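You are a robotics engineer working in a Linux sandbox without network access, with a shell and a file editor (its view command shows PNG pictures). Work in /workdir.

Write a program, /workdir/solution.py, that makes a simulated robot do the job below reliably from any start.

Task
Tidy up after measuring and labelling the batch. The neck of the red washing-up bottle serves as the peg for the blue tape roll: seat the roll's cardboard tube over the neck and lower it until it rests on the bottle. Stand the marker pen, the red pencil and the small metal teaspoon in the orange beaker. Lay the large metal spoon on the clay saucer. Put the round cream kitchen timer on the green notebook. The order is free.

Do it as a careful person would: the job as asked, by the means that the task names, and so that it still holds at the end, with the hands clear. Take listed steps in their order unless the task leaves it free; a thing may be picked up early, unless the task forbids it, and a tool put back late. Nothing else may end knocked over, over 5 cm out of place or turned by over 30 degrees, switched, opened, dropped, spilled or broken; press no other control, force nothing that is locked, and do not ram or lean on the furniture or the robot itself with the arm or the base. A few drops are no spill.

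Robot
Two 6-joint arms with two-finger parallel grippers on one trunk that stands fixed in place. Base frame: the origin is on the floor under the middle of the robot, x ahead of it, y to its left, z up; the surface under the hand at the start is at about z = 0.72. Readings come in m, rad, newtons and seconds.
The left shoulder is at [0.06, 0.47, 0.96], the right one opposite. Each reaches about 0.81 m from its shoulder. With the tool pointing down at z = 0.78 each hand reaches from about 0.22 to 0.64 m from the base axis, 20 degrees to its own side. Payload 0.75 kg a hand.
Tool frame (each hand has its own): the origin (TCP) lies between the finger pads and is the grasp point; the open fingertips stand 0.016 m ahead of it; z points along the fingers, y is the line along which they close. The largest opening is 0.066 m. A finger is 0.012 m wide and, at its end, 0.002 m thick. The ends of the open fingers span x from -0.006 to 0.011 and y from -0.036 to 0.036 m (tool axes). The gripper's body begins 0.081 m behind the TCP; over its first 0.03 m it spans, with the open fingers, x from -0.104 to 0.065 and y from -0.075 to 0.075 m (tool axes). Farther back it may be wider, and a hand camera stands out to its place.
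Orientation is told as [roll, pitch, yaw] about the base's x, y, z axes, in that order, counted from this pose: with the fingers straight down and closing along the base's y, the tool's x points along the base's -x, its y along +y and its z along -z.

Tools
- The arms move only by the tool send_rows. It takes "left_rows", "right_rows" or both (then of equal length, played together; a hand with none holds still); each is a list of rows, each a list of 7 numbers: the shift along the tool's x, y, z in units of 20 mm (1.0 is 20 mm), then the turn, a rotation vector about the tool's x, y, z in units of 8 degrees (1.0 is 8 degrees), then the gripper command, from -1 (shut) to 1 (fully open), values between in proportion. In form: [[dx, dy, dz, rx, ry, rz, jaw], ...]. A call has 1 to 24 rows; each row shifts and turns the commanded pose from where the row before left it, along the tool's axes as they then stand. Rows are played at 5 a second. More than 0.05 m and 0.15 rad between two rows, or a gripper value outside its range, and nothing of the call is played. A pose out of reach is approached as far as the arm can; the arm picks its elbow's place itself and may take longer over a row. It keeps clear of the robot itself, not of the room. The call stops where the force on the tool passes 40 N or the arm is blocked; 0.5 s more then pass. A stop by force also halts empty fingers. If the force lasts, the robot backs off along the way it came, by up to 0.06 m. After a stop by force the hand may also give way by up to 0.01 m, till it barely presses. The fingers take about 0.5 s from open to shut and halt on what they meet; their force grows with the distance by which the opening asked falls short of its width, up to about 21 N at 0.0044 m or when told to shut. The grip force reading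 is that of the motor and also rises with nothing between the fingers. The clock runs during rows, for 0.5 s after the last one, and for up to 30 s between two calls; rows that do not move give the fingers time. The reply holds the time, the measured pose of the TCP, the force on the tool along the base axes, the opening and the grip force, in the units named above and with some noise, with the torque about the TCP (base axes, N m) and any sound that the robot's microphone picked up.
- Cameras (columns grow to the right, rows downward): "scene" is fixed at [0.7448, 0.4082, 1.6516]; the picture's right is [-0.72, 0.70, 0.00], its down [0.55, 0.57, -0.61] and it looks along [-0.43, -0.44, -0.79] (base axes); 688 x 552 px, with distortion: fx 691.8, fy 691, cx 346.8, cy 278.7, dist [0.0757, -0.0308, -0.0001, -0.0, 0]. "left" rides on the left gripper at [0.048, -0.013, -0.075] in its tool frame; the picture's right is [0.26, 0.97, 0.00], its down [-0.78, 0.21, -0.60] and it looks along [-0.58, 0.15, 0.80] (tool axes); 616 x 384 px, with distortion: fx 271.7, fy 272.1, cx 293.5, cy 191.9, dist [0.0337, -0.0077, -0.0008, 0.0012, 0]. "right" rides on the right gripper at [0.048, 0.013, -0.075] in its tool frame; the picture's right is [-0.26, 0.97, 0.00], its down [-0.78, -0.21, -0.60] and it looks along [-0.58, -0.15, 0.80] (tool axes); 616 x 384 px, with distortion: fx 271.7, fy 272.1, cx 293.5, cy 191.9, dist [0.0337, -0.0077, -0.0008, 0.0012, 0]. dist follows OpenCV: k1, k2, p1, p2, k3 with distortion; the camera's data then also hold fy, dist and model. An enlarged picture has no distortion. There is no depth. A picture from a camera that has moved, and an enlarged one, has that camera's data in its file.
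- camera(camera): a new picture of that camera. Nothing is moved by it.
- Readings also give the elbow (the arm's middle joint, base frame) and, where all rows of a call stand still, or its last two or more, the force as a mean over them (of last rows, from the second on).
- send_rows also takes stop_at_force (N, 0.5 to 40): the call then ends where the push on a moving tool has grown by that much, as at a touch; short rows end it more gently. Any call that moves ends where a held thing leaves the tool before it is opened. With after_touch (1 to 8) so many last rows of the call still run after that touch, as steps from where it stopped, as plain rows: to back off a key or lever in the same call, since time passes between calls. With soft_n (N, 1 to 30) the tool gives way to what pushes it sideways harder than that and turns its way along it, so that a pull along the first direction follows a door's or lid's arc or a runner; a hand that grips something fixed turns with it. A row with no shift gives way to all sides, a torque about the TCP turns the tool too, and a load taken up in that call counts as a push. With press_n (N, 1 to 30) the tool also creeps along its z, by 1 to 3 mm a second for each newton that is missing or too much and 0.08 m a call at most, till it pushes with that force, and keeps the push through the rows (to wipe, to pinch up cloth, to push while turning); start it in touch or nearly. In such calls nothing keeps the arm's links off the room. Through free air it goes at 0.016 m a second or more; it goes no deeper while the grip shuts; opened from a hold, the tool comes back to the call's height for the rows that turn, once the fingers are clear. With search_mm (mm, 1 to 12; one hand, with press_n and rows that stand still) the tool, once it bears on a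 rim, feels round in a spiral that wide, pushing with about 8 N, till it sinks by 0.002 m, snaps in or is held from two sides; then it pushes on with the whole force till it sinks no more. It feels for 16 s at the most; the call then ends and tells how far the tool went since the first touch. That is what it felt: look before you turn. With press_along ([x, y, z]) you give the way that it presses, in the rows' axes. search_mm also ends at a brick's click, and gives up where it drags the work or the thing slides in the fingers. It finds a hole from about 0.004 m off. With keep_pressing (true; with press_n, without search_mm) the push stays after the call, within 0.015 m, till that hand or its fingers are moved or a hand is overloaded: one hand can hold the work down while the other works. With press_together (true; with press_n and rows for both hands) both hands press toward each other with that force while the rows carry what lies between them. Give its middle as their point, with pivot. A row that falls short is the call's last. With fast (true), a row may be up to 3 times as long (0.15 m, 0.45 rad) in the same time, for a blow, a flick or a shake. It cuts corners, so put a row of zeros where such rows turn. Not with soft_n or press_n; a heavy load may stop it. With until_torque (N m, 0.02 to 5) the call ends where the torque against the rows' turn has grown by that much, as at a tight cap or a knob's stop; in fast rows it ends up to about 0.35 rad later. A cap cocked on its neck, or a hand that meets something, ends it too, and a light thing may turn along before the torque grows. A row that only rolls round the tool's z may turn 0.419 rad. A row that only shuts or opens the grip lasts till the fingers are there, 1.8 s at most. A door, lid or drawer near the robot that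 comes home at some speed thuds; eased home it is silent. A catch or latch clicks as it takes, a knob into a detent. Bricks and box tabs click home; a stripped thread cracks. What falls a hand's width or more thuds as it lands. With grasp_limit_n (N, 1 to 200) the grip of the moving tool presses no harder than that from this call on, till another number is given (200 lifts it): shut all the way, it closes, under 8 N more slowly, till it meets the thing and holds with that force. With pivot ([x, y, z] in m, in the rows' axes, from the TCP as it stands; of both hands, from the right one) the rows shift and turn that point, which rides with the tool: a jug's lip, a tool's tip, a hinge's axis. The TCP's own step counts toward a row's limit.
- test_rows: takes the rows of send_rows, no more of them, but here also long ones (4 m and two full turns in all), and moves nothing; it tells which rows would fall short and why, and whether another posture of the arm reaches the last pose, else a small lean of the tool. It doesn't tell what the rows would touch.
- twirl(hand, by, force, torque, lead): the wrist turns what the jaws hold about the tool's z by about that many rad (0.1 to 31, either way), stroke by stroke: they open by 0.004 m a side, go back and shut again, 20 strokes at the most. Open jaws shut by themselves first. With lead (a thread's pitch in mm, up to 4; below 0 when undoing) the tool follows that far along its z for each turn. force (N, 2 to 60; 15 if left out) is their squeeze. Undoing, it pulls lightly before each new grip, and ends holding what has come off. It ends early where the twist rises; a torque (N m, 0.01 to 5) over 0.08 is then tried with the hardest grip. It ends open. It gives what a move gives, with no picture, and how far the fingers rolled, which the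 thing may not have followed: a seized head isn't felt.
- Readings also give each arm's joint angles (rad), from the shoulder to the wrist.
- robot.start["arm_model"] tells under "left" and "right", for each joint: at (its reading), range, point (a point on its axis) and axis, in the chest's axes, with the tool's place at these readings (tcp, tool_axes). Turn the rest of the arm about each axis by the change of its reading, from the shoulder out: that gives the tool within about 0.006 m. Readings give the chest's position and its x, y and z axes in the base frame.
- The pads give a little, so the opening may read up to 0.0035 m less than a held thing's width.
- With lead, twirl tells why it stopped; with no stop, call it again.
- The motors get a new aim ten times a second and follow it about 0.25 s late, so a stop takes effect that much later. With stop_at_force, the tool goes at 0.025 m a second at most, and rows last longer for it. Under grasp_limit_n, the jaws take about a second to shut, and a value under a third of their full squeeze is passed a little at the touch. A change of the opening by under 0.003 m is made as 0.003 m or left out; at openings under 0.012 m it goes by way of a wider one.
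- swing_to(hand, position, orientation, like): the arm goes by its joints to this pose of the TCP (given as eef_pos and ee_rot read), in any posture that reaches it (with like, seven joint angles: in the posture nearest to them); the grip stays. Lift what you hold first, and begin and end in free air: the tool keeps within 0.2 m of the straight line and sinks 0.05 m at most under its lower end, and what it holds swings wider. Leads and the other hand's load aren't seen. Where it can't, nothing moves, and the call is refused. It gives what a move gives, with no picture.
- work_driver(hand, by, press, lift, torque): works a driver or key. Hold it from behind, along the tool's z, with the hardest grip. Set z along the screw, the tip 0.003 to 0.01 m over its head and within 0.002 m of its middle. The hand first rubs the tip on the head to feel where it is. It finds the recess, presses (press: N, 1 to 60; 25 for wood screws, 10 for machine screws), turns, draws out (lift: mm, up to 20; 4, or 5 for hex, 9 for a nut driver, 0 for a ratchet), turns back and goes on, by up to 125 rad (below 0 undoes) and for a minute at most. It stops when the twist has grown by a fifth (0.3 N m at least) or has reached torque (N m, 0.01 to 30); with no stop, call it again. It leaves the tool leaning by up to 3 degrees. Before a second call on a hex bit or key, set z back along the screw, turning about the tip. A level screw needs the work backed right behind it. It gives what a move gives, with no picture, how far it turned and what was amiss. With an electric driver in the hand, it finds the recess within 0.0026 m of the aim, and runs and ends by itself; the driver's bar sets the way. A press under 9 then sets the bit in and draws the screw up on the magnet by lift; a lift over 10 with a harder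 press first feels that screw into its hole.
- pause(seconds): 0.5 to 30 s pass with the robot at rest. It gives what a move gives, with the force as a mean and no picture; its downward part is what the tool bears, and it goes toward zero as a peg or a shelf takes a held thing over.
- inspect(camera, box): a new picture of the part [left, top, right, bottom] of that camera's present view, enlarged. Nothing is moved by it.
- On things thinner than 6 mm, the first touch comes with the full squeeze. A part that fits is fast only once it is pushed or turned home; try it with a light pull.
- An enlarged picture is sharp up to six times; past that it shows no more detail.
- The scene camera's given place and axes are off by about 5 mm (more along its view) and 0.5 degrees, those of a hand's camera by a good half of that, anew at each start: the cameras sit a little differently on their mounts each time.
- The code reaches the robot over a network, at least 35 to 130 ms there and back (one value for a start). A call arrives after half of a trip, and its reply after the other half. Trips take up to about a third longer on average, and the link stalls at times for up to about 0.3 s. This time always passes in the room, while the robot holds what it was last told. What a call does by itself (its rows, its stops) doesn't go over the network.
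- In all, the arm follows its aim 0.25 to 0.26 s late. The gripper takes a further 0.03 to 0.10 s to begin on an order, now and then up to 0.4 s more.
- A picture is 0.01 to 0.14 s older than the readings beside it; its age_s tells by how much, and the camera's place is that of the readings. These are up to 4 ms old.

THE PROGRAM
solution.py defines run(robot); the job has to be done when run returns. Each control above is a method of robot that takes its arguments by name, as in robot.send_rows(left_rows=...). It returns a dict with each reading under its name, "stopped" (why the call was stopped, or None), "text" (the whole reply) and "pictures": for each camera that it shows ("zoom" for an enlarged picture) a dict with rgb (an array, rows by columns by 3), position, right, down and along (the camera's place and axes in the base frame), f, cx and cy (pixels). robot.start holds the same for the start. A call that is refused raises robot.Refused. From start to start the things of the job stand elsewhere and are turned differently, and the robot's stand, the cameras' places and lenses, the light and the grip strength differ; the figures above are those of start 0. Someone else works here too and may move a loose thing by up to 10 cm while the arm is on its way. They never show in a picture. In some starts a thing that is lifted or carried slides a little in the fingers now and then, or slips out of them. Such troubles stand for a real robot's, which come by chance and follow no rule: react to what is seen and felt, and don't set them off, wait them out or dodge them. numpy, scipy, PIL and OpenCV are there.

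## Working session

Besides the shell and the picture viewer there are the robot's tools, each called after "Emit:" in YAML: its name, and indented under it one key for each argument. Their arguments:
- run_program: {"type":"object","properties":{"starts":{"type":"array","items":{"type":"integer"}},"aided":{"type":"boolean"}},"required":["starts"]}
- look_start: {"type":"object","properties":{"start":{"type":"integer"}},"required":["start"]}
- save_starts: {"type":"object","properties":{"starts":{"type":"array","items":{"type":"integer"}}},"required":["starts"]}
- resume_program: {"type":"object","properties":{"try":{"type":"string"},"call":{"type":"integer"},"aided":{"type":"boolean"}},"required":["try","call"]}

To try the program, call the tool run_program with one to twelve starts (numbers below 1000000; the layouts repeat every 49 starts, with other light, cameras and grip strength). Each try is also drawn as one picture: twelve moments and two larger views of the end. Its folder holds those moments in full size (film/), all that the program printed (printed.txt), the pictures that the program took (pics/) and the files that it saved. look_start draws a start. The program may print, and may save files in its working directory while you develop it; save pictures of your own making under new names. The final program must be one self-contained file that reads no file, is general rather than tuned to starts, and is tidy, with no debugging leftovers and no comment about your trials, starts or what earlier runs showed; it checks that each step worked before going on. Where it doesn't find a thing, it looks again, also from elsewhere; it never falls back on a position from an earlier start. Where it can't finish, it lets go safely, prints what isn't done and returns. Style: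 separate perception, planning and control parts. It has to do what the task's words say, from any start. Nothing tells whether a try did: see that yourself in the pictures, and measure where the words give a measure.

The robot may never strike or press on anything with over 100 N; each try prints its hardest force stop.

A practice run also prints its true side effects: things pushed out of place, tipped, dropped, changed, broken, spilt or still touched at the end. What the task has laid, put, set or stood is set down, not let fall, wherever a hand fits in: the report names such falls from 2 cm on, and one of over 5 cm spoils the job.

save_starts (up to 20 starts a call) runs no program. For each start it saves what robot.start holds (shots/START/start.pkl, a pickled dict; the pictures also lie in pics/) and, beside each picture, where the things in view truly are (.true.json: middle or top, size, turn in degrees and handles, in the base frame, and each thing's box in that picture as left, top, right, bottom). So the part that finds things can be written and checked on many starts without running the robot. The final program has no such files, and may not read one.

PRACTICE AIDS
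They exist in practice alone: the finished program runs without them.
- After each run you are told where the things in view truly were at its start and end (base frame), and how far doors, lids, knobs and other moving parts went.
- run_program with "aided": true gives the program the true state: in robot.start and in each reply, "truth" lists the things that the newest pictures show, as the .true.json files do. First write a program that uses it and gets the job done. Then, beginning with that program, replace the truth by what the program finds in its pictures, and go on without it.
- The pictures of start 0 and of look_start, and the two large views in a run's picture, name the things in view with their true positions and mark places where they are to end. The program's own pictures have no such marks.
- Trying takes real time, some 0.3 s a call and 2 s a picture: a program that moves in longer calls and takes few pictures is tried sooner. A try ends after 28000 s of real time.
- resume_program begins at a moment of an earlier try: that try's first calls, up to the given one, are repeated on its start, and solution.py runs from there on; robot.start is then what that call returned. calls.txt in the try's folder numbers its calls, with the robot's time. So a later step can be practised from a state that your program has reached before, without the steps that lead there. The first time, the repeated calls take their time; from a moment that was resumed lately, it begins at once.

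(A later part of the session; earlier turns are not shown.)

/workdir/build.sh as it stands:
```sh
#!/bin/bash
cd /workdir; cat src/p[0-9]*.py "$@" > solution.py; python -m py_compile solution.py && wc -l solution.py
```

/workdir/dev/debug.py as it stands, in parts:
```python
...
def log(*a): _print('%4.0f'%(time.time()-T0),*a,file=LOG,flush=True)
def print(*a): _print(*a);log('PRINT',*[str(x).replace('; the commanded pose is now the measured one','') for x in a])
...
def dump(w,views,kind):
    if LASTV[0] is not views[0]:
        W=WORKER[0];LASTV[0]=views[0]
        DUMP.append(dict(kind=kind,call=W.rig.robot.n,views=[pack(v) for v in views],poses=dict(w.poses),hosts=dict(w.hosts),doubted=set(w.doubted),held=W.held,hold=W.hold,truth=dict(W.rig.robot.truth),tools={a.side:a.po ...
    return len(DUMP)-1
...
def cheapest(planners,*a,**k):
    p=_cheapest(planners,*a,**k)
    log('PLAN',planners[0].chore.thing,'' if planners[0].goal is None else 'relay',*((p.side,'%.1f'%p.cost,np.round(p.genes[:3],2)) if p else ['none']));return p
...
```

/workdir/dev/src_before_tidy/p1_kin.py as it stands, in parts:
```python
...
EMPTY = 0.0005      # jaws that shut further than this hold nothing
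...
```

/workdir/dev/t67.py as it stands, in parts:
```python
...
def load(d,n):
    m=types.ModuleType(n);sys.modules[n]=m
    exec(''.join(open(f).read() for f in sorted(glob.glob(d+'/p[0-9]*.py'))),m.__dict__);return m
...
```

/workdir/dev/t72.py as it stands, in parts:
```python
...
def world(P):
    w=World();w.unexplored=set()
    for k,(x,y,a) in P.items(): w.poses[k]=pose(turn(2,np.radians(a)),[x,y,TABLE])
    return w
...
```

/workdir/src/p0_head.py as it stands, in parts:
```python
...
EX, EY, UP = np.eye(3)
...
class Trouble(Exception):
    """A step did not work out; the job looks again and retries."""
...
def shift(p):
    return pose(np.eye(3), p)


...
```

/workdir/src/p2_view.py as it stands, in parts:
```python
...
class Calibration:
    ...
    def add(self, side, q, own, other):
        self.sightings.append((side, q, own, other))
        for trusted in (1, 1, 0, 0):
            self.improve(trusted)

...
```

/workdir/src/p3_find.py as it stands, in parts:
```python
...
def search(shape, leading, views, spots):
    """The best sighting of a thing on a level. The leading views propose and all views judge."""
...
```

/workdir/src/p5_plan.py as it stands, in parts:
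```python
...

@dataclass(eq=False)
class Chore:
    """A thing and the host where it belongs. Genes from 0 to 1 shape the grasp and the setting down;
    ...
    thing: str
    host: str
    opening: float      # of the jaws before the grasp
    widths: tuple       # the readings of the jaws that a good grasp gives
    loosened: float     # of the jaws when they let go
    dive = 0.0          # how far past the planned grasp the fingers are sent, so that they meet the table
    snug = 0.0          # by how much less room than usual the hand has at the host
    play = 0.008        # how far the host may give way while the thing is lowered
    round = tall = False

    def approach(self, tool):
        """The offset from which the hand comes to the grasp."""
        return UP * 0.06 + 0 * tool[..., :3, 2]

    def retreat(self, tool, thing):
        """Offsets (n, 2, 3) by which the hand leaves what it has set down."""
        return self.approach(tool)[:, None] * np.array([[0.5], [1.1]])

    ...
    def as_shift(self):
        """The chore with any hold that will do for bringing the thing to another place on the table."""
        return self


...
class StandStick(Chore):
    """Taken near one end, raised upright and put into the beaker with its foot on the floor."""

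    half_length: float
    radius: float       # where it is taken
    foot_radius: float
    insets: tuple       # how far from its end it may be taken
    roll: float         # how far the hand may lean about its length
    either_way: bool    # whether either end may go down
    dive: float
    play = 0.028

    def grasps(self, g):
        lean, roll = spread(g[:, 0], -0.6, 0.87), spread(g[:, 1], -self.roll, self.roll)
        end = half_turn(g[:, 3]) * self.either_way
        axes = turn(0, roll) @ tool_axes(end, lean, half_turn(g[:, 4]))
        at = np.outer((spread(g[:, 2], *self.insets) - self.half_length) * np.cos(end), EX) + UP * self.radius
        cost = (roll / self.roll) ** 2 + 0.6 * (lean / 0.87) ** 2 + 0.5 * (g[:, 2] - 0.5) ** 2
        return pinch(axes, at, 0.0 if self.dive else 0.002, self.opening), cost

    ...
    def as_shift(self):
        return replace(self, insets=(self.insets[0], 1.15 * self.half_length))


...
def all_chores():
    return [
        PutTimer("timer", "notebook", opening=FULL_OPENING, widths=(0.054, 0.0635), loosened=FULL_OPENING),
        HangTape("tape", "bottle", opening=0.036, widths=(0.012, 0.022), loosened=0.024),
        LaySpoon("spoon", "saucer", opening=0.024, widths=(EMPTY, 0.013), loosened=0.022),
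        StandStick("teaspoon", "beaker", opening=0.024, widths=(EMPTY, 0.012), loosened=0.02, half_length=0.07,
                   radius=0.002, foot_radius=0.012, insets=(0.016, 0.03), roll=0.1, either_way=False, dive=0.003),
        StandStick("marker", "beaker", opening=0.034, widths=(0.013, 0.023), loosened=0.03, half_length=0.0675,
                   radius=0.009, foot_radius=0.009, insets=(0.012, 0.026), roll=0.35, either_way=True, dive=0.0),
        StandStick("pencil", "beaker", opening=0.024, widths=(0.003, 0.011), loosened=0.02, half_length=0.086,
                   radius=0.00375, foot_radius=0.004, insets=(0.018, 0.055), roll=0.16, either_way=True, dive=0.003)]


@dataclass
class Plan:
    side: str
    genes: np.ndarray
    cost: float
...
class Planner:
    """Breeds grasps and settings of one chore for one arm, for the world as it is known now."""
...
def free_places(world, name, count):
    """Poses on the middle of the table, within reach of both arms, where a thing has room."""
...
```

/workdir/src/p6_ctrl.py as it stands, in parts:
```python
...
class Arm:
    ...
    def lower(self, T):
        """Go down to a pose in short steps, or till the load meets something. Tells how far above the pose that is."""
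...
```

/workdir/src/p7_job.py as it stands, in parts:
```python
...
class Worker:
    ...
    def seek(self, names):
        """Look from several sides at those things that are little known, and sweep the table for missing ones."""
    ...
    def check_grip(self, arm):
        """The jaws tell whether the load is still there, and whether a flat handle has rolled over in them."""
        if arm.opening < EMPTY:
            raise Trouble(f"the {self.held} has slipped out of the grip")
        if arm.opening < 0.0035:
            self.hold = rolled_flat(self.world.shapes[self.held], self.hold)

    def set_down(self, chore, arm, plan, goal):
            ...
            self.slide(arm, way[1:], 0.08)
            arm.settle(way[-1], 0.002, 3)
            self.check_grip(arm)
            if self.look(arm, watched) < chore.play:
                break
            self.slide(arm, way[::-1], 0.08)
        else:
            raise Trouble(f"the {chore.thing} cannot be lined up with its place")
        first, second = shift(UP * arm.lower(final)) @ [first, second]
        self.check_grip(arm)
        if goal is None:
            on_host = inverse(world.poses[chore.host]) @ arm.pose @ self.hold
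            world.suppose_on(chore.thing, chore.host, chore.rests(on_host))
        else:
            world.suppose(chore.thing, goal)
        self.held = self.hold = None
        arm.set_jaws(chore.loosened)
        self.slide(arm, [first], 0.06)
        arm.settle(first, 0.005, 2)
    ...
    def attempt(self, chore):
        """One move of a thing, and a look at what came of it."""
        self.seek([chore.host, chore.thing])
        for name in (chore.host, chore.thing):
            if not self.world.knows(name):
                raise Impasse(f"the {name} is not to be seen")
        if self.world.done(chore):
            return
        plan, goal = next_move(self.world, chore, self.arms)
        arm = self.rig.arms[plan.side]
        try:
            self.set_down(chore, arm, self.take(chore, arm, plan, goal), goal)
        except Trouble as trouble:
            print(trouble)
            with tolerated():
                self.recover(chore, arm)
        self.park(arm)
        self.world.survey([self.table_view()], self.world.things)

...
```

```bash
cd /workdir && python - <<'E'
p='src/p5_plan.py';s=open(p).read()
s=s.replace('''    roll: float         # how far the hand may lean about its length
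''','''    roll: float         # how far the hand may lean about its length
    middle_roll: float  # the same, where it is taken by its middle
''')
s=s.replace('''        return replace(self, insets=(self.insets[0], 1.15 * self.half_length))
''','''        return replace(self, insets=(0.7 * self.half_length, 1.15 * self.half_length), roll=self.middle_roll)
''')
s=s.replace('''"""The chore with any hold that will do for bringing the thing to another place on the table."""''','''"""The chore with the holds that serve to bring the thing to another place on the table."""''')
a=s.index('        StandStick("teaspoon"');b=s.index('@dataclass\nclass Plan:')
s=s[:a]+'''        StandStick("teaspoon", "beaker", opening=0.024, widths=(EMPTY, 0.012), loosened=0.02, half_length=0.07,
                   radius=0.002, foot_radius=0.012, insets=(0.016, 0.03), roll=0.1, middle_roll=0.42,
                   either_way=False, dive=0.003),
        StandStick("marker", "beaker", opening=0.034, widths=(0.013, 0.023), loosened=0.03, half_length=0.0675,
                   radius=0.009, foot_radius=0.009, insets=(0.012, 0.026), roll=0.35, middle_roll=0.35,
                   either_way=True, dive=0.0),
        StandStick("pencil", "beaker", opening=0.024, widths=(0.003, 0.011), loosened=0.02, half_length=0.086,
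                   radius=0.00375, foot_radius=0.004, insets=(0.018, 0.055), roll=0.16, middle_roll=0.16,
                   either_way=True, dive=0.003)]


'''+s[b:]
open(p,'w').write(s)
p='src/p7_job.py';s=open(p).read()
s=s.replace("if arm.opening < 0.0035:","if arm.opening < 0.003:")
open(p,'w').write(s)
E
cd dev; pkill -f t74.py; grep -v " ok " mc1.txt | cut -c1-8; wc -l mc1.txt; python - <<'E'
from t74 import *
seeds=[157,209,9,23,32,44,0,6]+[int(l.split()[0]) for l in open('mc1.txt') if '*' in l][:14]
with mp.Pool(2) as p:
    for r in p.imap(job,seeds): print(*r,flush=True)
E
```

```text
82 FAIL 
157 FAIL
209 FAIL
193 mc1.txt
157 ok time:0.3 tape:1.1 spoo:0.6 teas*:2.4 teas:0.5 mark:0.5 penc:0.5 55
209 FAIL time:0.3 tape:1.1 spoo:1.3 [teaspoon: no arm has a way to move the teaspoon] mark:0.4 penc:0.6 [teaspoon: no arm has a way to move the teaspoon] 210
9 ok time:0.3 tape:1.0 spoo:0.1 teas*:1.1 teas:0.9 mark:0.3 penc:0.4 32
23 ok time:0.3 tape:1.6 spoo:0.1 teas*:0.3 teas:1.9 mark:1.6 penc:0.6 34
32 ok time:0.3 tape:1.5 spoo:1.9 teas*:0.8 teas:0.4 mark:1.9 penc:1.4 31
44 ok time:0.4 tape:1.2 spoo:1.1 teas*:2.6 teas:1.0 mark*:1.3 mark:3.0 penc:1.6 65
0 ok time:0.3 tape:1.1 spoo:1.4 teas*:0.2 teas:0.9 mark*:0.1 mark:2.2 penc:1.6 55
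6 ok time:0.3 tape:1.1 spoo:0.1 teas*:0.1 teas:1.2 mark:2.9 penc:2.3 35
59 ok time:0.3 tape:1.4 spoo:0.1 teas*:1.9 teas:0.5 mark:2.3 penc:1.1 37
79 ok time:0.3 tape:2.4 spoo:0.1 teas*:0.4 teas:1.3 mark:1.9 penc:0.7 33
107 ok time:0.5 tape:1.2 spoo:1.8 teas*:0.3 teas:1.3 mark:1.7 penc:1.2 31
116 ok time:0.3 tape:1.1 spoo:1.8 teas*:0.2 teas:0.6 mark:3.0 penc:1.9 37
119 ok time:0.3 tape:1.1 spoo:1.0 teas*:0.1 teas:0.4 mark:1.5 penc*:2.3 penc:1.1 54
145 ok time:0.4 tape:1.1 spoo:0.2 teas*:0.0 teas:3.0 mark:2.0 penc:2.3 44
148 ok time:0.3 tape:1.8 spoo:0.9 teas:0.3 mark*:0.2 mark:3.5 penc:0.9 57
152 ok time:0.3 tape:1.1 spoo:3.0 teas*:0.2 teas:1.8 mark:2.8 penc:3.7 51
181 ok time:0.3 tape:1.0 spoo:0.1 teas*:0.8 teas:2.0 mark:2.6 penc:1.0 42
187 ok time:0.3 tape:1.5 spoo:1.2 teas*:0.1 teas:1.2 mark*:1.5 mark:2.3 penc:1.5 57
205 ok time:0.3 tape:1.1 spoo:0.2 teas*:1.9 teas:1.1 mark:1.0 penc:1.0 31
221 ok time:0.3 tape:1.2 spoo:2.4 teas:2.3 mark*:1.3 mark:1.2 penc:1.1 49
223 ok time:0.3 tape:1.1 spoo:1.1 teas*:0.1 teas:2.7 mark:2.2 penc:1.0 35
Still running in the background as job /tmp/bash_jobs.1000/eb39757b6845 (pid 32726).
```

```bash
cd /workdir && cat > dev/force_relay.py <<'E'

_next_move=next_move;SHIFTED=set()
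def next_move(world,chore,arms):
    if isinstance(chore,StandStick) and chore.thing not in SHIFTED:
        SHIFTED.add(chore.thing)
        for place in free_places(world,chore.thing,10):
            plan=cheapest([Planner(world,chore,arm,place) for arm in arms])
            if plan: return plan,place
    return _next_move(world,chore,arms)
_grasps=StandStick.grasps
def grasps(s,g):
    if s.roll==0.42: g=g.copy();g[:,1]=np.where(g[:,1]>0.5,0.95,0.05)
    return _grasps(s,g)
StandStick.grasps=grasps
_chores=all_chores
def all_chores(): return _chores()[3:]
E
./build.sh dev/debug.py dev/force_relay.py
```

```text
2333 solution.py
```

Emit:
run_program:
  starts: [73,74,75,78]
  aided: true

```text
start 73: the program ran to its end; ended at 733 s after 539 calls; force stops 0; side effects: none; picture: runs/057_start73/film.png
truly, at the start (base frame, m): kitchen timer middle [0.512, -0.331, 0.737], turned -64.0 degrees; notebook middle [0.336, -0.469, 0.726], turned 152.0 degrees; spoon middle [0.244, 0.069, 0.729], turned -93.0 degrees; plant saucer middle [0.457, 0.255, 0.734], turned 175.0 degrees; marker pen middle [0.387, -0.059, 0.729], turned 160.0 degrees; orange beaker middle [0.557, -0.06, 0.778], turned -8.0 degrees; pencil middle [0.311, -0.145, 0.724], turned -12.0 degrees; teaspoon middle [0.482, -0.203, 0.727], turned 163.0 degrees; masking tape middle [0.352, 0.091, 0.732], turned -93.0 degrees; washing-up liquid middle [0.629, 0.097, 0.832], turned -179.0 degrees
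truly, at the end (base frame, m): kitchen timer middle [0.512, -0.331, 0.737], turned -64.0 degrees; notebook middle [0.336, -0.469, 0.726], turned 152.0 degrees; spoon middle [0.244, 0.069, 0.729], turned -93.0 degrees; plant saucer middle [0.457, 0.255, 0.734], turned 175.0 degrees; marker pen middle [0.5, -0.089, 0.788], turned 150.0 degrees; orange beaker middle [0.511, -0.08, 0.778], turned -7.0 degrees; pencil middle [0.517, -0.086, 0.801], turned -40.0 degrees; teaspoon middle [0.521, -0.086, 0.787], turned 141.0 degrees; masking tape middle [0.352, 0.091, 0.732], turned -93.0 degrees; washing-up liquid middle [0.629, 0.097, 0.832], turned -179.0 degrees
truly, parts that move: dial turns from 0 (shut) to 355 (open) degrees: 0 at the start, 0 to 0 on the way, 0 at the end

start 74: the program ran to its end; ended at 552 s after 414 calls; force stops 0; side effects: none; picture: runs/057_start74/film.png
truly, at the start (base frame, m): kitchen timer middle [0.574, -0.234, 0.737], turned -161.0 degrees; notebook middle [0.384, -0.454, 0.726], turned -97.0 degrees; spoon middle [0.287, 0.084, 0.729], turned -98.0 degrees; plant saucer middle [0.489, 0.266, 0.734], turned 91.0 degrees; marker pen middle [0.344, -0.066, 0.729], turned 161.0 degrees; orange beaker middle [0.642, -0.027, 0.778], turned -144.0 degrees; pencil middle [0.321, -0.14, 0.724], turned 173.0 degrees; teaspoon middle [0.397, -0.247, 0.727], turned -5.0 degrees; masking tape middle [0.456, 0.077, 0.732], turned -103.0 degrees; washing-up liquid middle [0.639, 0.137, 0.832], turned 78.0 degrees; dial middle [0.574, -0.234, 0.768], turned to 0.0 degrees (shut 0.0, open 355.0)
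truly, at the end (base frame, m): kitchen timer middle [0.574, -0.234, 0.737], turned -161.0 degrees; notebook middle [0.384, -0.454, 0.726], turned -97.0 degrees; spoon middle [0.287, 0.084, 0.729], turned -98.0 degrees; plant saucer middle [0.489, 0.266, 0.734], turned 91.0 degrees; marker pen middle [0.656, -0.011, 0.824], turned -143.0 degrees; orange beaker middle [0.636, -0.03, 0.778], turned -145.0 degrees; pencil middle [0.622, -0.024, 0.798], turned -55.0 degrees; teaspoon middle [0.622, -0.038, 0.786], turned 39.0 degrees; masking tape middle [0.456, 0.077, 0.732], turned -103.0 degrees; washing-up liquid middle [0.639, 0.137, 0.832], turned 78.0 degrees
truly, parts that move: dial turns from 0 (shut) to 355 (open) degrees: 0 at the start, 0 to 0 on the way, 0 at the end
the right arm has no way to move the teaspoon
the right arm was stopped: stopped in row 5 (right hand): the held thing left the tool; the commanded pose is now the measured one

start 75: the program ran to its end; ended at 1007 s after 637 calls; force stops 0; side effects: none; picture: runs/057_start75/film.png
truly, at the start (base frame, m): kitchen timer middle [0.496, -0.206, 0.737], turned 78.0 degrees; notebook middle [0.306, -0.326, 0.726], turned 46.0 degrees; spoon middle [0.256, 0.259, 0.729], turned 56.0 degrees; plant saucer middle [0.42, 0.34, 0.734], turned -90.0 degrees; marker pen middle [0.38, 0.06, 0.729], turned 0.0 degrees; orange beaker middle [0.663, 0.062, 0.778], turned 145.0 degrees; pencil middle [0.32, -0.024, 0.724], turned -10.0 degrees; teaspoon middle [0.363, -0.089, 0.727], turned -173.0 degrees; masking tape middle [0.398, 0.188, 0.732], turned 93.0 degrees; washing-up liquid middle [0.617, 0.227, 0.832], turned 38.0 degrees; dial middle [0.496, -0.206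, 0.768], turned to 0.0 degrees (shut 0.0, open 355.0)
truly, at the end (base frame, m): kitchen timer middle [0.496, -0.206, 0.737], turned 78.0 degrees; notebook middle [0.306, -0.326, 0.726], turned 46.0 degrees; spoon middle [0.256, 0.259, 0.729], turned 56.0 degrees; plant saucer middle [0.42, 0.34, 0.734], turned -90.0 degrees; marker pen middle [0.654, 0.07, 0.787], turned -134.0 degrees; orange beaker middle [0.657, 0.058, 0.778], turned 149.0 degrees; pencil middle [0.641, 0.057, 0.798], turned -29.0 degrees; teaspoon middle [0.668, 0.058, 0.785], turned 122.0 degrees; masking tape middle [0.398, 0.188, 0.732], turned 93.0 degrees; washing-up liquid middle [0.617, 0.227, 0.832], turned 38.0 degrees
truly, parts that move: dial turns from 0 (shut) to 355 (open) degrees: 0 at the start, 0 to 0 on the way, 0 at the end
the teaspoon is not where it was
the right arm has no way to move the teaspoon
the teaspoon is not to be seen
the teaspoon is not to be seen
the teaspoon is not to be seen
not done: the teaspoon is not known to be on or in the beaker

start 78: the program ran to its end; ended at 532 s after 389 calls; force stops 0; side effects: none; picture: runs/057_start78/film.png
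truly, at the start (base frame, m): kitchen timer middle [0.486, -0.411, 0.737], turned 171.0 degrees; notebook middle [0.295, -0.412, 0.726], turned 29.0 degrees; spoon middle [0.251, 0.083, 0.729], turned 109.0 degrees; plant saucer middle [0.42, 0.19, 0.734], turned -90.0 degrees; marker pen middle [0.354, -0.102, 0.729], turned -152.0 degrees; orange beaker middle [0.598, -0.084, 0.778], turned -118.0 degrees; pencil middle [0.457, -0.17, 0.724], turned 6.0 degrees; teaspoon middle [0.38, -0.25, 0.727], turned 0.0 degrees; masking tape middle [0.384, 0.017, 0.732], turned 100.0 degrees; washing-up liquid middle [0.549, 0.053, 0.832], turned 62.0 degrees; dial middle [0.486, -0.411, 0.768], turned to 0.0 degrees (shut 0.0, open 355.0)
truly, at the end (base frame, m): kitchen timer middle [0.486, -0.411, 0.737], turned 171.0 degrees; notebook middle [0.295, -0.412, 0.726], turned 29.0 degrees; spoon middle [0.251, 0.083, 0.729], turned 109.0 degrees; plant saucer middle [0.42, 0.19, 0.734], turned -90.0 degrees; marker pen middle [0.603, -0.085, 0.787], turned 149.0 degrees; orange beaker middle [0.598, -0.084, 0.778], turned -118.0 degrees; pencil middle [0.596, -0.085, 0.805], turned -166.0 degrees; teaspoon middle [0.617, -0.077, 0.79], turned -112.0 degrees; masking tape middle [0.384, 0.017, 0.732], turned 100.0 degrees; washing-up liquid middle [0.549, 0.053, 0.832], turned 62.0 degrees; dial middle [0.486, -0.411, 0.768], turned to 0.0 degrees (shut 0.0, open 355.0)
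truly, parts that move: dial turns from 0 (shut) to 355 (open) degrees: 0 at the start, 0 to 0 on the way, 0 at the end
the right arm was stopped: stopped in row 8 (right hand): the held thing left the tool; the commanded pose is now the measured one
the pencil is not where it was
```

```bash
cd /workdir; for s in 73 74; do echo == $s; cut -c1-165 runs/057_start$s/log.txt | grep -v -e "take call" -e "moved 0\.[0-9]  $" ; done
```

```text
== 73
  32    retake left moved -0,0,-1
 189 PLAN teaspoon relay right 1.7 [0.   0.43 0.7 ]
 210    shut call 86 w 4.3 tcp 473,-207,22
 225   #4 in hand 0.82 resid 1,-2,1 tilt+5 -> shift 1,-1,1 swing -1 resid 2,-2,2 tilt+4
 244    lower 1/6 1/6 -0/6 -0/6 -0/4 1/7 -0/7 miss -1,1,-0
 250    set_down call 107 w  true 490,18,7 yaw -156.0 tilt 0 thought 489,17,6
 251    retake right moved -1,-1,-4
 273   #5 track teaspoon here 0.47/0.3 other 0.79 by 7 at 494,14,0 yaw -154 moved 7.5  true 490,18,7 yaw -156.0 tilt 0
 314   #6 refine teaspoon s 0.52/2.4 at 486,18,0 yaw -155 moved 9.4  true 490,18,7 yaw -156.0 tilt 0
 322 PLAN teaspoon  none
 324 PLAN teaspoon relay left 0.9 [0.27 0.85 0.64]
 332 PLAN teaspoon  none
 338 PLAN teaspoon relay none
 340 PLAN teaspoon relay left 1.2 [0.44 0.59 0.48]
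 342 PLAN teaspoon  left 0.3 [0.65 0.48 0.34]
 400    shut call 161 w 5.4 tcp 490,29,18
 411   #9 in hand 0.85 resid 43,23,2 tilt+18 -> shift -1,-2,-3 swing 0 resid 46,25,-0 tilt+18
 429    lower -3/6 -2/4 -1/4 -1/5 -1/6 1/6 miss 0,-0,1
 434    set_down call 183 w  true 476,75,7 yaw -69.0 tilt 18 thought 476,68,6
 449   #10 track beaker here 0.10/0.6 other 0.89 by 50 at 511,-82,0 yaw 0 moved 49.8  true 510,-80,58 yaw -7.0 tilt 0
 450   #10 track teaspoon here 0.60/0.5 other 0.84 by 7 at 474,74,0 yaw -70 moved 6.8  true 476,75,7 yaw -69.0 tilt 18
 536   #12 refine teaspoon s 0.67/3.7 at 475,72,0 yaw -70 moved 1.9  
 538 PLAN teaspoon  left 0.2 [0.6  0.46 0.33]
 572    shut call 254 w 8.1 tcp 457,126,15
 591   #15 in hand 0.94 resid 2,2,-1 tilt+4 -> shift -3,-1,7 swing -1 resid -2,8,-0 tilt+3
 611    lower 2/5 -1/4 4/5 1/3 miss -0,1,-0
 615    set_down call 276 w  true 521,-86,67 yaw 141.0 tilt 67 thought 525,-88,70
 616    retake left moved 0,0,-5
 633 PLAN marker relay right 0.3 [0.6  0.72 0.27]
 656    shut call 304 w 15.7 tcp 375,-53,24
 669   #20 in hand 0.95 resid -0,1,2 tilt+2
 689    lower 0/6 -1/5 -1/5 -2/6 0/6 2/6 -1/6 miss 0,-1,-1
 693    set_down call 326 w  true 424,3,9 yaw -129.0 tilt 0 thought 425,2,9
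 750   #22 refine marker s 0.74/1.8 at 425,-0,0 yaw -129 moved 2.1  
 754 PLAN marker  right 2.0 [0.65 0.56 0.07]
 785    shut call 384 w 19.2 tcp 387,-44,22
 802   #25 in hand 0.94 resid -1,-1,-1 tilt-0 -> shift -2,-0,-0 swing -1 resid -0,-2,0 tilt+0
 816    lower -1/5 -1/6 -1/6 -4/6 miss 0,-1,-5
 821    set_down call 402 w  true 500,-89,68 yaw 150.0 tilt 105 thought 497,-101,68
 839 PLAN pencil relay right 0.4 [0.76 0.54 0.12]
 863    shut call 429 w 6.2 tcp 340,-153,18
 878   #30 in hand 0.92 resid -1,0,-1 tilt+1
 897    lower -0/5 -0/6 1/6 -0/6 -1/7 -1/6 -1/7 miss -0,1,-1
 901    set_down call 452 w  true 425,6,4 yaw -129.0 tilt 0 thought 425,2,4
 940    retake left moved -1,1,-4
 952   #32 refine pencil s 0.77/2.1 at 425,4,0 yaw -129 moved 2.3  
 957 PLAN pencil  right 1.0 [0.69 0.6  0.58]
 985    shut call 509 w 6.2 tcp 392,-33,18
 999   #35 in hand 0.89 resid -1,0,-0 tilt+0
1015    lower -0/6 2/6 1/5 2/6 miss -1,-0,0
1020    set_down call 528 w  true 517,-86,81 yaw -40.0 tilt 65 thought 521,-94,79
1036 end, calls 539 MB 478
== 74
  32    retake left moved -0,-0,-0
 174 PLAN teaspoon relay right 1.0 [0.37 0.79 0.51]
 192   #3 track teaspoon here 0.64/1.9 other 0.69 by 2 at 399,-247,0 yaw -5 moved 1.6  
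 200    shut call 82 w 1.8 tcp 396,-253,21
 204 PLAN teaspoon relay none
 204 PRINT the right arm has no way to move the teaspoon
 207 PLAN teaspoon  none
 209 PLAN teaspoon  none
 210 PLAN teaspoon relay none
 212 PLAN teaspoon relay none
 213 PLAN teaspoon relay none
 214 PLAN teaspoon relay none
 215 PLAN teaspoon relay none
 216 PLAN teaspoon relay none
 217 PLAN teaspoon relay none
 248    lower -2/6 -0/5 -1/5 -1/4 -1/5 -1/6 -2/5 0/7 5/18 miss 3,3,5
 265   #4 track teaspoon here 0.42/1.0 other 0.88 by 15 at 401,-248,0 yaw -16 moved 14.8  true 400,-250,7 yaw -21.0 tilt 13
 304   #5 refine teaspoon s 0.81/3.5 at 401,-249,0 yaw -18 moved 2.4  
 305 PLAN teaspoon  right 0.6 [0.62 0.49 0.  ]
 332    shut call 143 w 7.9 tcp 345,-228,16
 346   #8 in hand 0.86 resid 10,8,4 tilt+14 -> shift -2,-1,2 swing -2 resid 8,8,2 tilt+13
 361    lower -0/7 -0/8 -0/8 0/6 miss -0,0,0
 365    set_down call 161 w  true 627,-36,66 yaw 40.0 tilt 121 thought 619,-43,69
 382 PLAN marker relay right 0.0 [0.47 0.5  0.48]
 403    shut call 190 w 15.5 tcp 356,-69,19
 405 PRINT the right arm was stopped: stopped in row 5 (right hand): the held thing left the tool
 408    retake right moved -0,-1,-2
 422   #13 track marker here 0.17/0.6 other 0.90 by 13 at 356,-66,0 yaw 161 moved 12.9  true 356,-66,9 yaw 162.0 tilt 0
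 422   #13 confirm teaspoon s 0.69/0.6 at 358,-52,0 yaw 158 moved 289.7  true 627,-36,66 yaw 40.0 tilt 121
 460   #14 refine marker s 0.90/1.2 at 355,-66,0 yaw 162 moved 1.2  
 462 PLAN marker  right 2.5 [0.62 0.12 0.09]
 485    shut call 244 w 15.5 tcp 412,-89,22
 497   #17 in hand 0.93 resid 1,1,-1 tilt+1
 509   #18 track beaker here 0.44/0.9 other 0.95 by 8 at 635,-30,0 yaw 0 moved 7.9  true 635,-32,58 yaw -144.0 tilt 0
 515    lower 6/12 12/14 miss 3,2,31
 519    set_down call 263 w  true 656,-11,105 yaw -140.0 tilt 66 thought 648,-14,69
 536   #19 track teaspoon here 0.09/1.0 other 0.44 by 139 at 358,-52,0 yaw 158 moved 0.0 DOUBT true 622,-38,66 yaw 39.0 tilt 121
 537   #19 find teaspoon s 0.50/0.6 at 358,-52,0 yaw 158 moved 0.0 DOUBT true 622,-38,66 yaw 39.0 tilt 121
 581 PLAN pencil relay right 0.1 [0.51 0.5  0.45]
 606    shut call 312 w 6.0 tcp 333,-140,16
 617   #23 in hand 0.94 resid 1,-0,0 tilt+10 -> shift -1,-1,1 swing 0 resid 1,0,1 tilt+10
 633    lower -1/5 -1/4 -2/4 -1/5 -2/6 -1/5 0/5 miss -0,0,0
 637    set_down call 333 w  true 359,-4,4 yaw 97.0 tilt 18 thought 357,-4,4
 688   #25 refine pencil s 0.82/2.6 at 358,-4,0 yaw 97 moved 1.2  
 692 PLAN pencil  right 0.5 [0.57 0.5  0.3 ]
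 717    shut call 381 w 6.0 tcp 366,-63,16
 733   #28 in hand 0.95 resid 2,-1,-1 tilt-12 -> shift -4,-0,2 swing -1 resid 1,-3,-4 tilt-12
 747    lower -1/7 -2/6 -2/6 -1/6 miss -1,0,-1
 752    set_down call 399 w  true 622,-24,78 yaw -55.0 tilt 69 thought 623,-15,80
 752    retake right moved -0,0,-5
 768 end, calls 414 MB 516
```

```bash
cd /workdir; cut -c1-165 runs/057_start75/log.txt | grep -v -e "take call" -e "moved 0\.[0-9]  $" | head -42
```

```text
  87    retake right moved -0,0,0
 189 PLAN teaspoon relay right 1.3 [0.05 0.68 0.69]
 207   #3 track teaspoon here 0.07/1.8 other 0.85 by 74 at 365,-88,0 yaw -173 moved 0.0 DOUBT true 298,-61,7 yaw -175.0 tilt 18
 213   #4 track teaspoon here 0.08/1.8 other 0.86 by 74 at 365,-88,0 yaw -173 moved 0.0 DOUBT true 298,-61,7 yaw -175.0 tilt 18
 213 PRINT the teaspoon is not where it was
 236   #5 track teaspoon here 0.05/0.9 other 0.89 by 72 at 299,-59,0 yaw -176 moved 72.2  true 298,-61,7 yaw -175.0 tilt 18
 283   #6 refine teaspoon s 0.72/3.2 at 301,-60,0 yaw -176 moved 2.2  
 291 PLAN teaspoon  right 3.3 [0.66 0.34 0.13]
 332    shut call 133 w 8.0 tcp 362,-57,15
 349   #9 in hand 0.80 resid 20,17,18 tilt-5 -> shift -21,0,23 swing -32 resid 1,1,-2 tilt-5
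 350 PLAN teaspoon  right 2.2 [0.75 0.6  0.35]
 357   #10 in hand 0.82 resid -0,1,-2 tilt-3 -> shift 1,1,-2 swing 0 resid 2,2,-3 tilt-3
 360 PLAN teaspoon  none
 360 PRINT the right arm has no way to move the teaspoon
 362 PLAN teaspoon  none
 365 PLAN teaspoon  none
 366 PLAN teaspoon relay none
 367 PLAN teaspoon relay none
 368 PLAN teaspoon relay none
 369 PLAN teaspoon relay none
 370 PLAN teaspoon relay none
 371 PLAN teaspoon relay none
 373 PLAN teaspoon relay none
 455    lower 1/6 2/6 2/6 1/4 1/2 3/5 3/6 2/5 2/5 2/5 -0/4 2/6 3/4 3/5 0/5 1/6 -1/8 3/9 8/9 11/16 miss 2,2,109
 463    retake right moved -1,-1,-5
 484   #11 track beaker here 0.20/0.7 other 0.89 by 8 at 658,58,0 yaw 0 moved 7.5  true 657,57,58 yaw 149.0 tilt 0
 484   #11 track teaspoon here 0.03/0.9 other 0.53 by 170 at 154,-56,0 yaw 84 moved 170.4  true 667,57,65 yaw 122.0 tilt 64
 556   #13 refine teaspoon s 0.31/2.7 DOUBT true 667,57,65 yaw 122.0 tilt 64
 661   #14 find teaspoon s 0.50/1.2 s 0.35/4.1 DOUBT true 667,57,65 yaw 122.0 tilt 64
 661 PRINT the teaspoon is not to be seen
 662 PLAN marker relay left 0.2 [0.68 0.53 0.34]
 692    shut call 282 w 15.7 tcp 371,61,20
 702   #17 in hand 0.89 resid -1,-1,1 tilt-0
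 719    lower -1/4 1/4 0/5 -0/4 0/4 2/5 2/5 miss 1,0,2
 723    set_down call 301 w  true 469,-2,9 yaw -50.0 tilt 0 thought 470,0,9
 786 PLAN marker  left 0.6 [0.72 0.57 0.18]
 811    shut call 350 w 15.7 tcp 435,43,22
 828   #22 in hand 0.91 resid 2,1,-0 tilt+0
 843    lower -1/5 -2/6 -1/6 -1/5 miss -1,-0,-2
 847    set_down call 368 w  true 655,54,70 yaw -170.0 tilt 70 thought 666,62,65
 870 PLAN pencil relay left 0.2 [0.67 0.51 0.31]
 890    shut call 401 w 6.3 tcp 306,-21,17
```

```bash
cd /workdir; python - <<'E'
import glob,re,collections
n=0;H=collections.Counter()
for f in sorted(glob.glob('runs/0[45]*/log.txt')):
    L=open(f).read().split('\n');thing=None
    for i,l in enumerate(L):
        m=re.search(r'PLAN (\w+)',l)
        if m: thing=m[1]
        m=re.search(r'lower .* miss (-?\d+),(-?\d+),(-?\d+)',l)
        if m:
            n+=1;z=int(m[3]);H[thing,min(z//4*4,20)]+=1
            if z>6: print(f[5:-8],thing,l[5:].strip()[-60:],'|',L[i+1][5:].strip()[:90])
print(n,sorted(H.items()))
# final heights of sticks at the end
import pickle
for f in sorted(glob.glob('runs/0[45]*/dump.pkl')):
    t=pickle.load(open(f,'rb'))[-1]['truth']
    z=[(k,t[k]['centre'][2],t[k]['tilt']) for k,lim in (('marker pen',.795),('pencil',.812),('teaspoon',.797)) if k in t and t[k]['centre'][2]>lim]
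    if z: print(f,z)
E
```

```text
049_start149 timer lower 1/6 1/4 7/11 14/18 miss 5,2,35 | PRINT the timer slid in the fingers and was stood back
049_start57 timer lower -1/6 -1/5 -1/4 -0/4 2/10 7/22 miss 2,2,14 | set_down call 114 w  true 349,-321,30 yaw 128.0 tilt 0 thought 343,-325,43
051_start166 timer lower 1/5 1/3 1/4 1/4 1/6 3/14 miss 0,0,9 | set_down call 172 w  true 351,-453,30 yaw -145.0 tilt 0 thought 350,-455,43
052_start198 timer lower 3/5 3/5 2/5 7/11 13/20 miss 3,2,27 | PRINT the timer slid in the fingers and was stood back
056_start83 timer lower 2/3 2/5 5/4 12/13 19/19 miss 6,5,33 | PRINT the timer slid in the fingers and was stood back
057_start74 marker lower 6/12 12/14 miss 3,2,31 | set_down call 263 w  true 656,-11,105 yaw -140.0 tilt 66 thought 648,-14,69
057_start75 teaspoon 2/5 -0/4 2/6 3/4 3/5 0/5 1/6 -1/8 3/9 8/9 11/16 miss 2,2,109 | retake right moved -1,-1,-5
436 [(('marker', -8), 1), (('marker', -4), 38), (('marker', 0), 35), (('marker', 20), 1), (('pencil', -8), 2), (('pencil', -4), 29), (('pencil', 0), 44), (('spoon', -4), 27), (('spoon', 0), 40), (('spoon', 4), 1), (('tape', -4), 9), (('tape', 0), 57), (('tape', 4), 3), (('teaspoon', -4), 26), (('teaspoon', 0), 48), (('teaspoon', 4), 2), (('teaspoon', 20), 1), (('timer', -4), 9), (('timer', 0), 54), (('timer', 4), 4), (('timer', 8), 1), (('timer', 12), 1), (('timer', 20), 3)]
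runs/057_start74/dump.pkl [('marker pen', 0.824, 68)]
```

```bash
cd /workdir && python - <<'E'
p='src/p5_plan.py';s=open(p).read()
s=s.replace('''    round = tall = False
''','''    early = 0.05        # how far above its place the thing may come to bear
    round = tall = False
''')
s=s.replace('''    play = 0.028
''','''    play, early = 0.028, 0.018
''')
open(p,'w').write(s)
p='src/p7_job.py';s=open(p).read()
old='''        first, second = shift(UP * arm.lower(final)) @ [first, second]
        self.check_grip(arm)
'''
new='''        above = arm.lower(final)
        self.check_grip(arm)
        if goal is None and above > chore.early:
            raise Trouble(f"the {chore.thing} met something on its way down")
        first, second = shift(UP * above) @ [first, second]
'''
assert old in s
s=s.replace(old,new)
s=s.replace("self.seek([chore.host, chore.thing])","self.seek([*self.world.suspected, chore.host, chore.thing])")
open(p,'w').write(s)
E
grep -n "suspected" src/*.py
```

```text
src/p3_world.py:30:        self.suspected = {}     # the hosts of things that seem to have missed them
src/p3_world.py:140:        shape, host = self.shapes[name], self.suspected.pop(name, None)
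src/p3_world.py:172:                self.suspected[name] = host
src/p3_world.py:192:            if name in self.suspected and not self.knows(name):
src/p3_world.py:193:                self.suppose_on(name, self.suspected.pop(name), self.rests[name])
src/p7_job.py:292:        self.seek([*self.world.suspected, chore.host, chore.thing])
```

```bash
cd /workdir && sed -i 's/self.seek(\[\*self.world.suspected, chore.host, chore.thing\])/self.seek(sorted({chore.host, chore.thing, *self.world.suspected}))/' src/p7_job.py && sed -n 286,300p src/p7_job.py && ./build.sh dev/debug.py dev/force_relay.py
```

```text
        self.back_off(arm)

    # ---------------------------------------------------------------- the whole

    def attempt(self, chore):
        """One move of a thing, and a look at what came of it."""
        self.seek(sorted({chore.host, chore.thing, *self.world.suspected}))
        for name in (chore.host, chore.thing):
            if not self.world.knows(name):
                raise Impasse(f"the {name} is not to be seen")
        if self.world.done(chore):
            return
        plan, goal = next_move(self.world, chore, self.arms)
        arm = self.rig.arms[plan.side]
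        try:
2337 solution.py
```

Emit:
run_program:
  starts: [74,79,80]
  aided: true

```text
start 74: the program ran to its end; ended at 613 s after 476 calls; force stops 0; side effects: none; picture: runs/058_start74/film.png
truly, at the start (base frame, m): kitchen timer middle [0.574, -0.234, 0.737], turned -161.0 degrees; notebook middle [0.384, -0.454, 0.726], turned -97.0 degrees; spoon middle [0.287, 0.084, 0.729], turned -98.0 degrees; plant saucer middle [0.489, 0.266, 0.734], turned 91.0 degrees; marker pen middle [0.344, -0.066, 0.729], turned 161.0 degrees; orange beaker middle [0.642, -0.027, 0.778], turned -144.0 degrees; pencil middle [0.321, -0.14, 0.724], turned 173.0 degrees; teaspoon middle [0.397, -0.247, 0.727], turned -5.0 degrees; masking tape middle [0.456, 0.077, 0.732], turned -103.0 degrees; washing-up liquid middle [0.639, 0.137, 0.832], turned 78.0 degrees; dial middle [0.574, -0.234, 0.768], turned to 0.0 degrees (shut 0.0, open 355.0)
truly, at the end (base frame, m): kitchen timer middle [0.574, -0.234, 0.737], turned -161.0 degrees; notebook middle [0.384, -0.454, 0.726], turned -97.0 degrees; spoon middle [0.287, 0.084, 0.729], turned -98.0 degrees; plant saucer middle [0.489, 0.266, 0.734], turned 91.0 degrees; marker pen middle [0.639, -0.031, 0.787], turned 46.0 degrees; orange beaker middle [0.642, -0.027, 0.778], turned -144.0 degrees; pencil middle [0.617, -0.033, 0.804], turned 61.0 degrees; teaspoon middle [0.621, -0.04, 0.789], turned 29.0 degrees; masking tape middle [0.456, 0.077, 0.732], turned -103.0 degrees; washing-up liquid middle [0.639, 0.137, 0.832], turned 78.0 degrees
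truly, parts that move: dial turns from 0 (shut) to 355 (open) degrees: 0 at the start, 0 to 0 on the way, 0 at the end
the right arm has no way to move the teaspoon
the right arm was stopped: stopped in row 8 (right hand): the held thing left the tool; the commanded pose is now the measured one

start 79: the program ran to its end; ended at 809 s after 563 calls; force stops 0; side effects: none; picture: runs/058_start79/film.png
truly, at the start (base frame, m): kitchen timer middle [0.472, -0.216, 0.737], turned 5.0 degrees; notebook middle [0.287, -0.336, 0.726], turned -87.0 degrees; spoon middle [0.254, 0.136, 0.729], turned 105.0 degrees; plant saucer middle [0.418, 0.347, 0.734], turned -96.0 degrees; marker pen middle [0.38, 0.06, 0.729], turned 0.0 degrees; orange beaker middle [0.552, 0.012, 0.778], turned 124.0 degrees; pencil middle [0.327, -0.04, 0.724], turned -29.0 degrees; teaspoon middle [0.326, -0.134, 0.727], turned -179.0 degrees; masking tape middle [0.411, 0.17, 0.732], turned -49.0 degrees; washing-up liquid middle [0.656, 0.154, 0.832], turned 51.0 degrees; dial middle [0.472, -0.216, 0.768], turned to 0.0 degrees (shut 0.0, open 355.0)
truly, at the end (base frame, m): kitchen timer middle [0.472, -0.216, 0.737], turned 5.0 degrees; notebook middle [0.287, -0.336, 0.726], turned -87.0 degrees; spoon middle [0.254, 0.136, 0.729], turned 105.0 degrees; plant saucer middle [0.418, 0.347, 0.734], turned -96.0 degrees; marker pen middle [0.56, -0.006, 0.79], turned 54.0 degrees; orange beaker middle [0.552, 0.012, 0.778], turned 124.0 degrees; pencil middle [0.538, 0.001, 0.8], turned -105.0 degrees; teaspoon middle [0.561, 0.022, 0.787], turned -139.0 degrees; masking tape middle [0.411, 0.17, 0.732], turned -49.0 degrees; washing-up liquid middle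 [0.656, 0.154, 0.832], turned 51.0 degrees
truly, parts that move: dial turns from 0 (shut) to 355 (open) degrees: 0 at the start, 0 to 0 on the way, 0 at the end
the right arm was stopped: stopped in row 5 (right hand): the held thing left the tool; the commanded pose is now the measured one
the left arm was stopped: stopped in row 6 (left hand): the held thing left the tool; the commanded pose is now the measured one
the right arm was stopped: stopped in row 5 (right hand): the held thing left the tool; the commanded pose is now the measured one

start 80: the program ran to its end; ended at 611 s after 436 calls; force stops 0; side effects: none; picture: runs/058_start80/film.png
truly, at the start (base frame, m): kitchen timer middle [0.547, -0.255, 0.737], turned 109.0 degrees; notebook middle [0.358, -0.375, 0.726], turned 116.0 degrees; spoon middle [0.239, 0.206, 0.729], turned -91.0 degrees; plant saucer middle [0.46, 0.3, 0.734], turned 176.0 degrees; marker pen middle [0.43, 0.012, 0.729], turned 8.0 degrees; orange beaker middle [0.518, -0.135, 0.778], turned 86.0 degrees; pencil middle [0.343, -0.074, 0.724], turned -147.0 degrees; teaspoon middle [0.377, -0.17, 0.727], turned 176.0 degrees; masking tape middle [0.426, 0.127, 0.732], turned -28.0 degrees; washing-up liquid middle [0.652, 0.043, 0.832], turned -81.0 degrees; dial middle [0.547, -0.255, 0.768], turned to 0.0 degrees (shut 0.0, open 355.0); white bottle cap middle [0.731, -0.257, 1.099], turned -46.0 degrees
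truly, at the end (base frame, m): kitchen timer middle [0.547, -0.255, 0.737], turned 109.0 degrees; notebook middle [0.358, -0.375, 0.726], turned 116.0 degrees; spoon middle [0.239, 0.206, 0.729], turned -91.0 degrees; plant saucer middle [0.46, 0.3, 0.734], turned 176.0 degrees; marker pen middle [0.529, -0.15, 0.791], turned -162.0 degrees; orange beaker middle [0.519, -0.135, 0.778], turned 86.0 degrees; pencil middle [0.512, -0.113, 0.802], turned 157.0 degrees; teaspoon middle [0.535, -0.138, 0.789], turned 152.0 degrees; masking tape middle [0.426, 0.127, 0.732], turned -28.0 degrees; washing-up liquid middle [0.652, 0.043, 0.832], turned -81.0 degrees
truly, parts that move: dial turns from 0 (shut) to 355 (open) degrees: 0 at the start, 0 to 0 on the way, 0 at the end
the left arm has no way to move the marker
```

```bash
cd /workdir; grep -B6 -A16 "no way" runs/058_start80/log.txt | cut -c1-160; echo; grep -e PLAN -e shut -e PRINT runs/058_start79/log.txt | cut -c1-110;  echo; grep -e PLAN -e shut -e PRINT runs/058_start80/log.txt | head -3| cut -c1-110
```

```text
 374    set_down call 170 w  true 532,-144,69 yaw 143.0 tilt 69 thought 528,-143,70
 398 PLAN marker relay none
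 400 PLAN marker relay left 2.8 [0.74 0.76 0.  ]
 431    shut call 203 w 15.6 tcp 398,6,17
 434    take call 204 w 15.6 true 429,12,56 yaw 8.0 tilt 2 
 435 PLAN marker relay none
 435 PRINT the left arm has no way to move the marker
 439 PLAN marker  none
 443 PLAN marker  none
 443 PLAN marker relay left 0.7 [0.69 0.65 0.69]
 456   #14 in hand 0.95 resid -2,-2,1 tilt+3
 470    lower -1/4 -1/4 -3/5 0/6 -1/5 -0/4 -0/6 miss 0,1,-0
 474    set_down call 224 w  true 431,12,9 yaw 7.0 tilt 0 thought 428,13,9
 522   #16 refine marker s 0.80/2.2 at 429,12,0 yaw 6 moved 1.2  
 525 PLAN marker  right 2.6 [0.68 0.55 0.39]
 551    shut call 275 w 15.6 tcp 377,7,20
 553    take call 276 w 15.6 true 431,10,55 yaw 7.0 tilt 0 
 568   #19 in hand 0.90 resid -0,0,-1 tilt-0 -> shift 1,1,-1 swing 1 resid 0,0,-2 tilt-1
 579   #20 track beaker here 0.85/0.7 other 0.85 by 1 at 514,-134,0 yaw 0 moved 0.5  
 584    lower -0/5 -4/4 -4/6 -4/5 miss -0,-1,-4
 588    set_down call 296 w  true 529,-150,71 yaw -161.0 tilt 78 thought 531,-149,68
 609 PLAN pencil relay right 1.7 [0.68 0.14 0.  ]
 633    shut call 327 w 5.8 tcp 317,-91,20

 176 PLAN teaspoon relay right 0.9 [0.49 0.43 0.47]
 203    shut call 88 w 5.1 tcp 338,-135,20
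 294 PLAN teaspoon  right 1.0 [0.58 0.22 0.43]
 335    shut call 157 w 8.0 tcp 481,-86,17
 349 PLAN teaspoon  right 0.0 [0.86 0.56 0.99]
 396 PLAN marker relay left 0.8 [0.77 0.71 0.01]
 416    shut call 206 w 15.7 tcp 350,61,20
 514 PLAN marker  right 2.0 [0.65 0.55 0.11]
 543    shut call 275 w 19.2 tcp 448,-39,23
 545 PRINT the right arm was stopped: stopped in row 5 (right hand): the held thing left the tool
 599 PLAN marker  left 2.0 [0.63 0.57 0.01]
 623    shut call 326 w 15.8 tcp 455,83,16
 626 PRINT the left arm was stopped: stopped in row 6 (left hand): the held thing left the tool
 681 PLAN marker  left 2.1 [0.68 0.51 0.29]
 705    shut call 374 w 15.8 tcp 458,80,19
 760 PLAN pencil relay right 0.1 [0.59 0.5  0.38]
 779    shut call 417 w 6.0 tcp 340,-39,19
 851 PLAN pencil  right 1.4 [0.47 0.36 0.39]
 872    shut call 480 w 6.0 tcp 393,-41,17
 877 PRINT the right arm was stopped: stopped in row 5 (right hand): the held thing left the tool
 934 PLAN pencil  right 1.1 [0.57 0.57 0.33]
 960    shut call 533 w 5.5 tcp 351,-28,18

 185 PLAN teaspoon relay right 0.9 [0.44 0.2  0.49]
 213    shut call 84 w 4.9 tcp 382,-175,19
 303 PLAN teaspoon  right 0.5 [0.53 0.64 0.41]
```

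```bash
cd /workdir; ./build.sh dev/debug.py
```

```text
2321 solution.py
```

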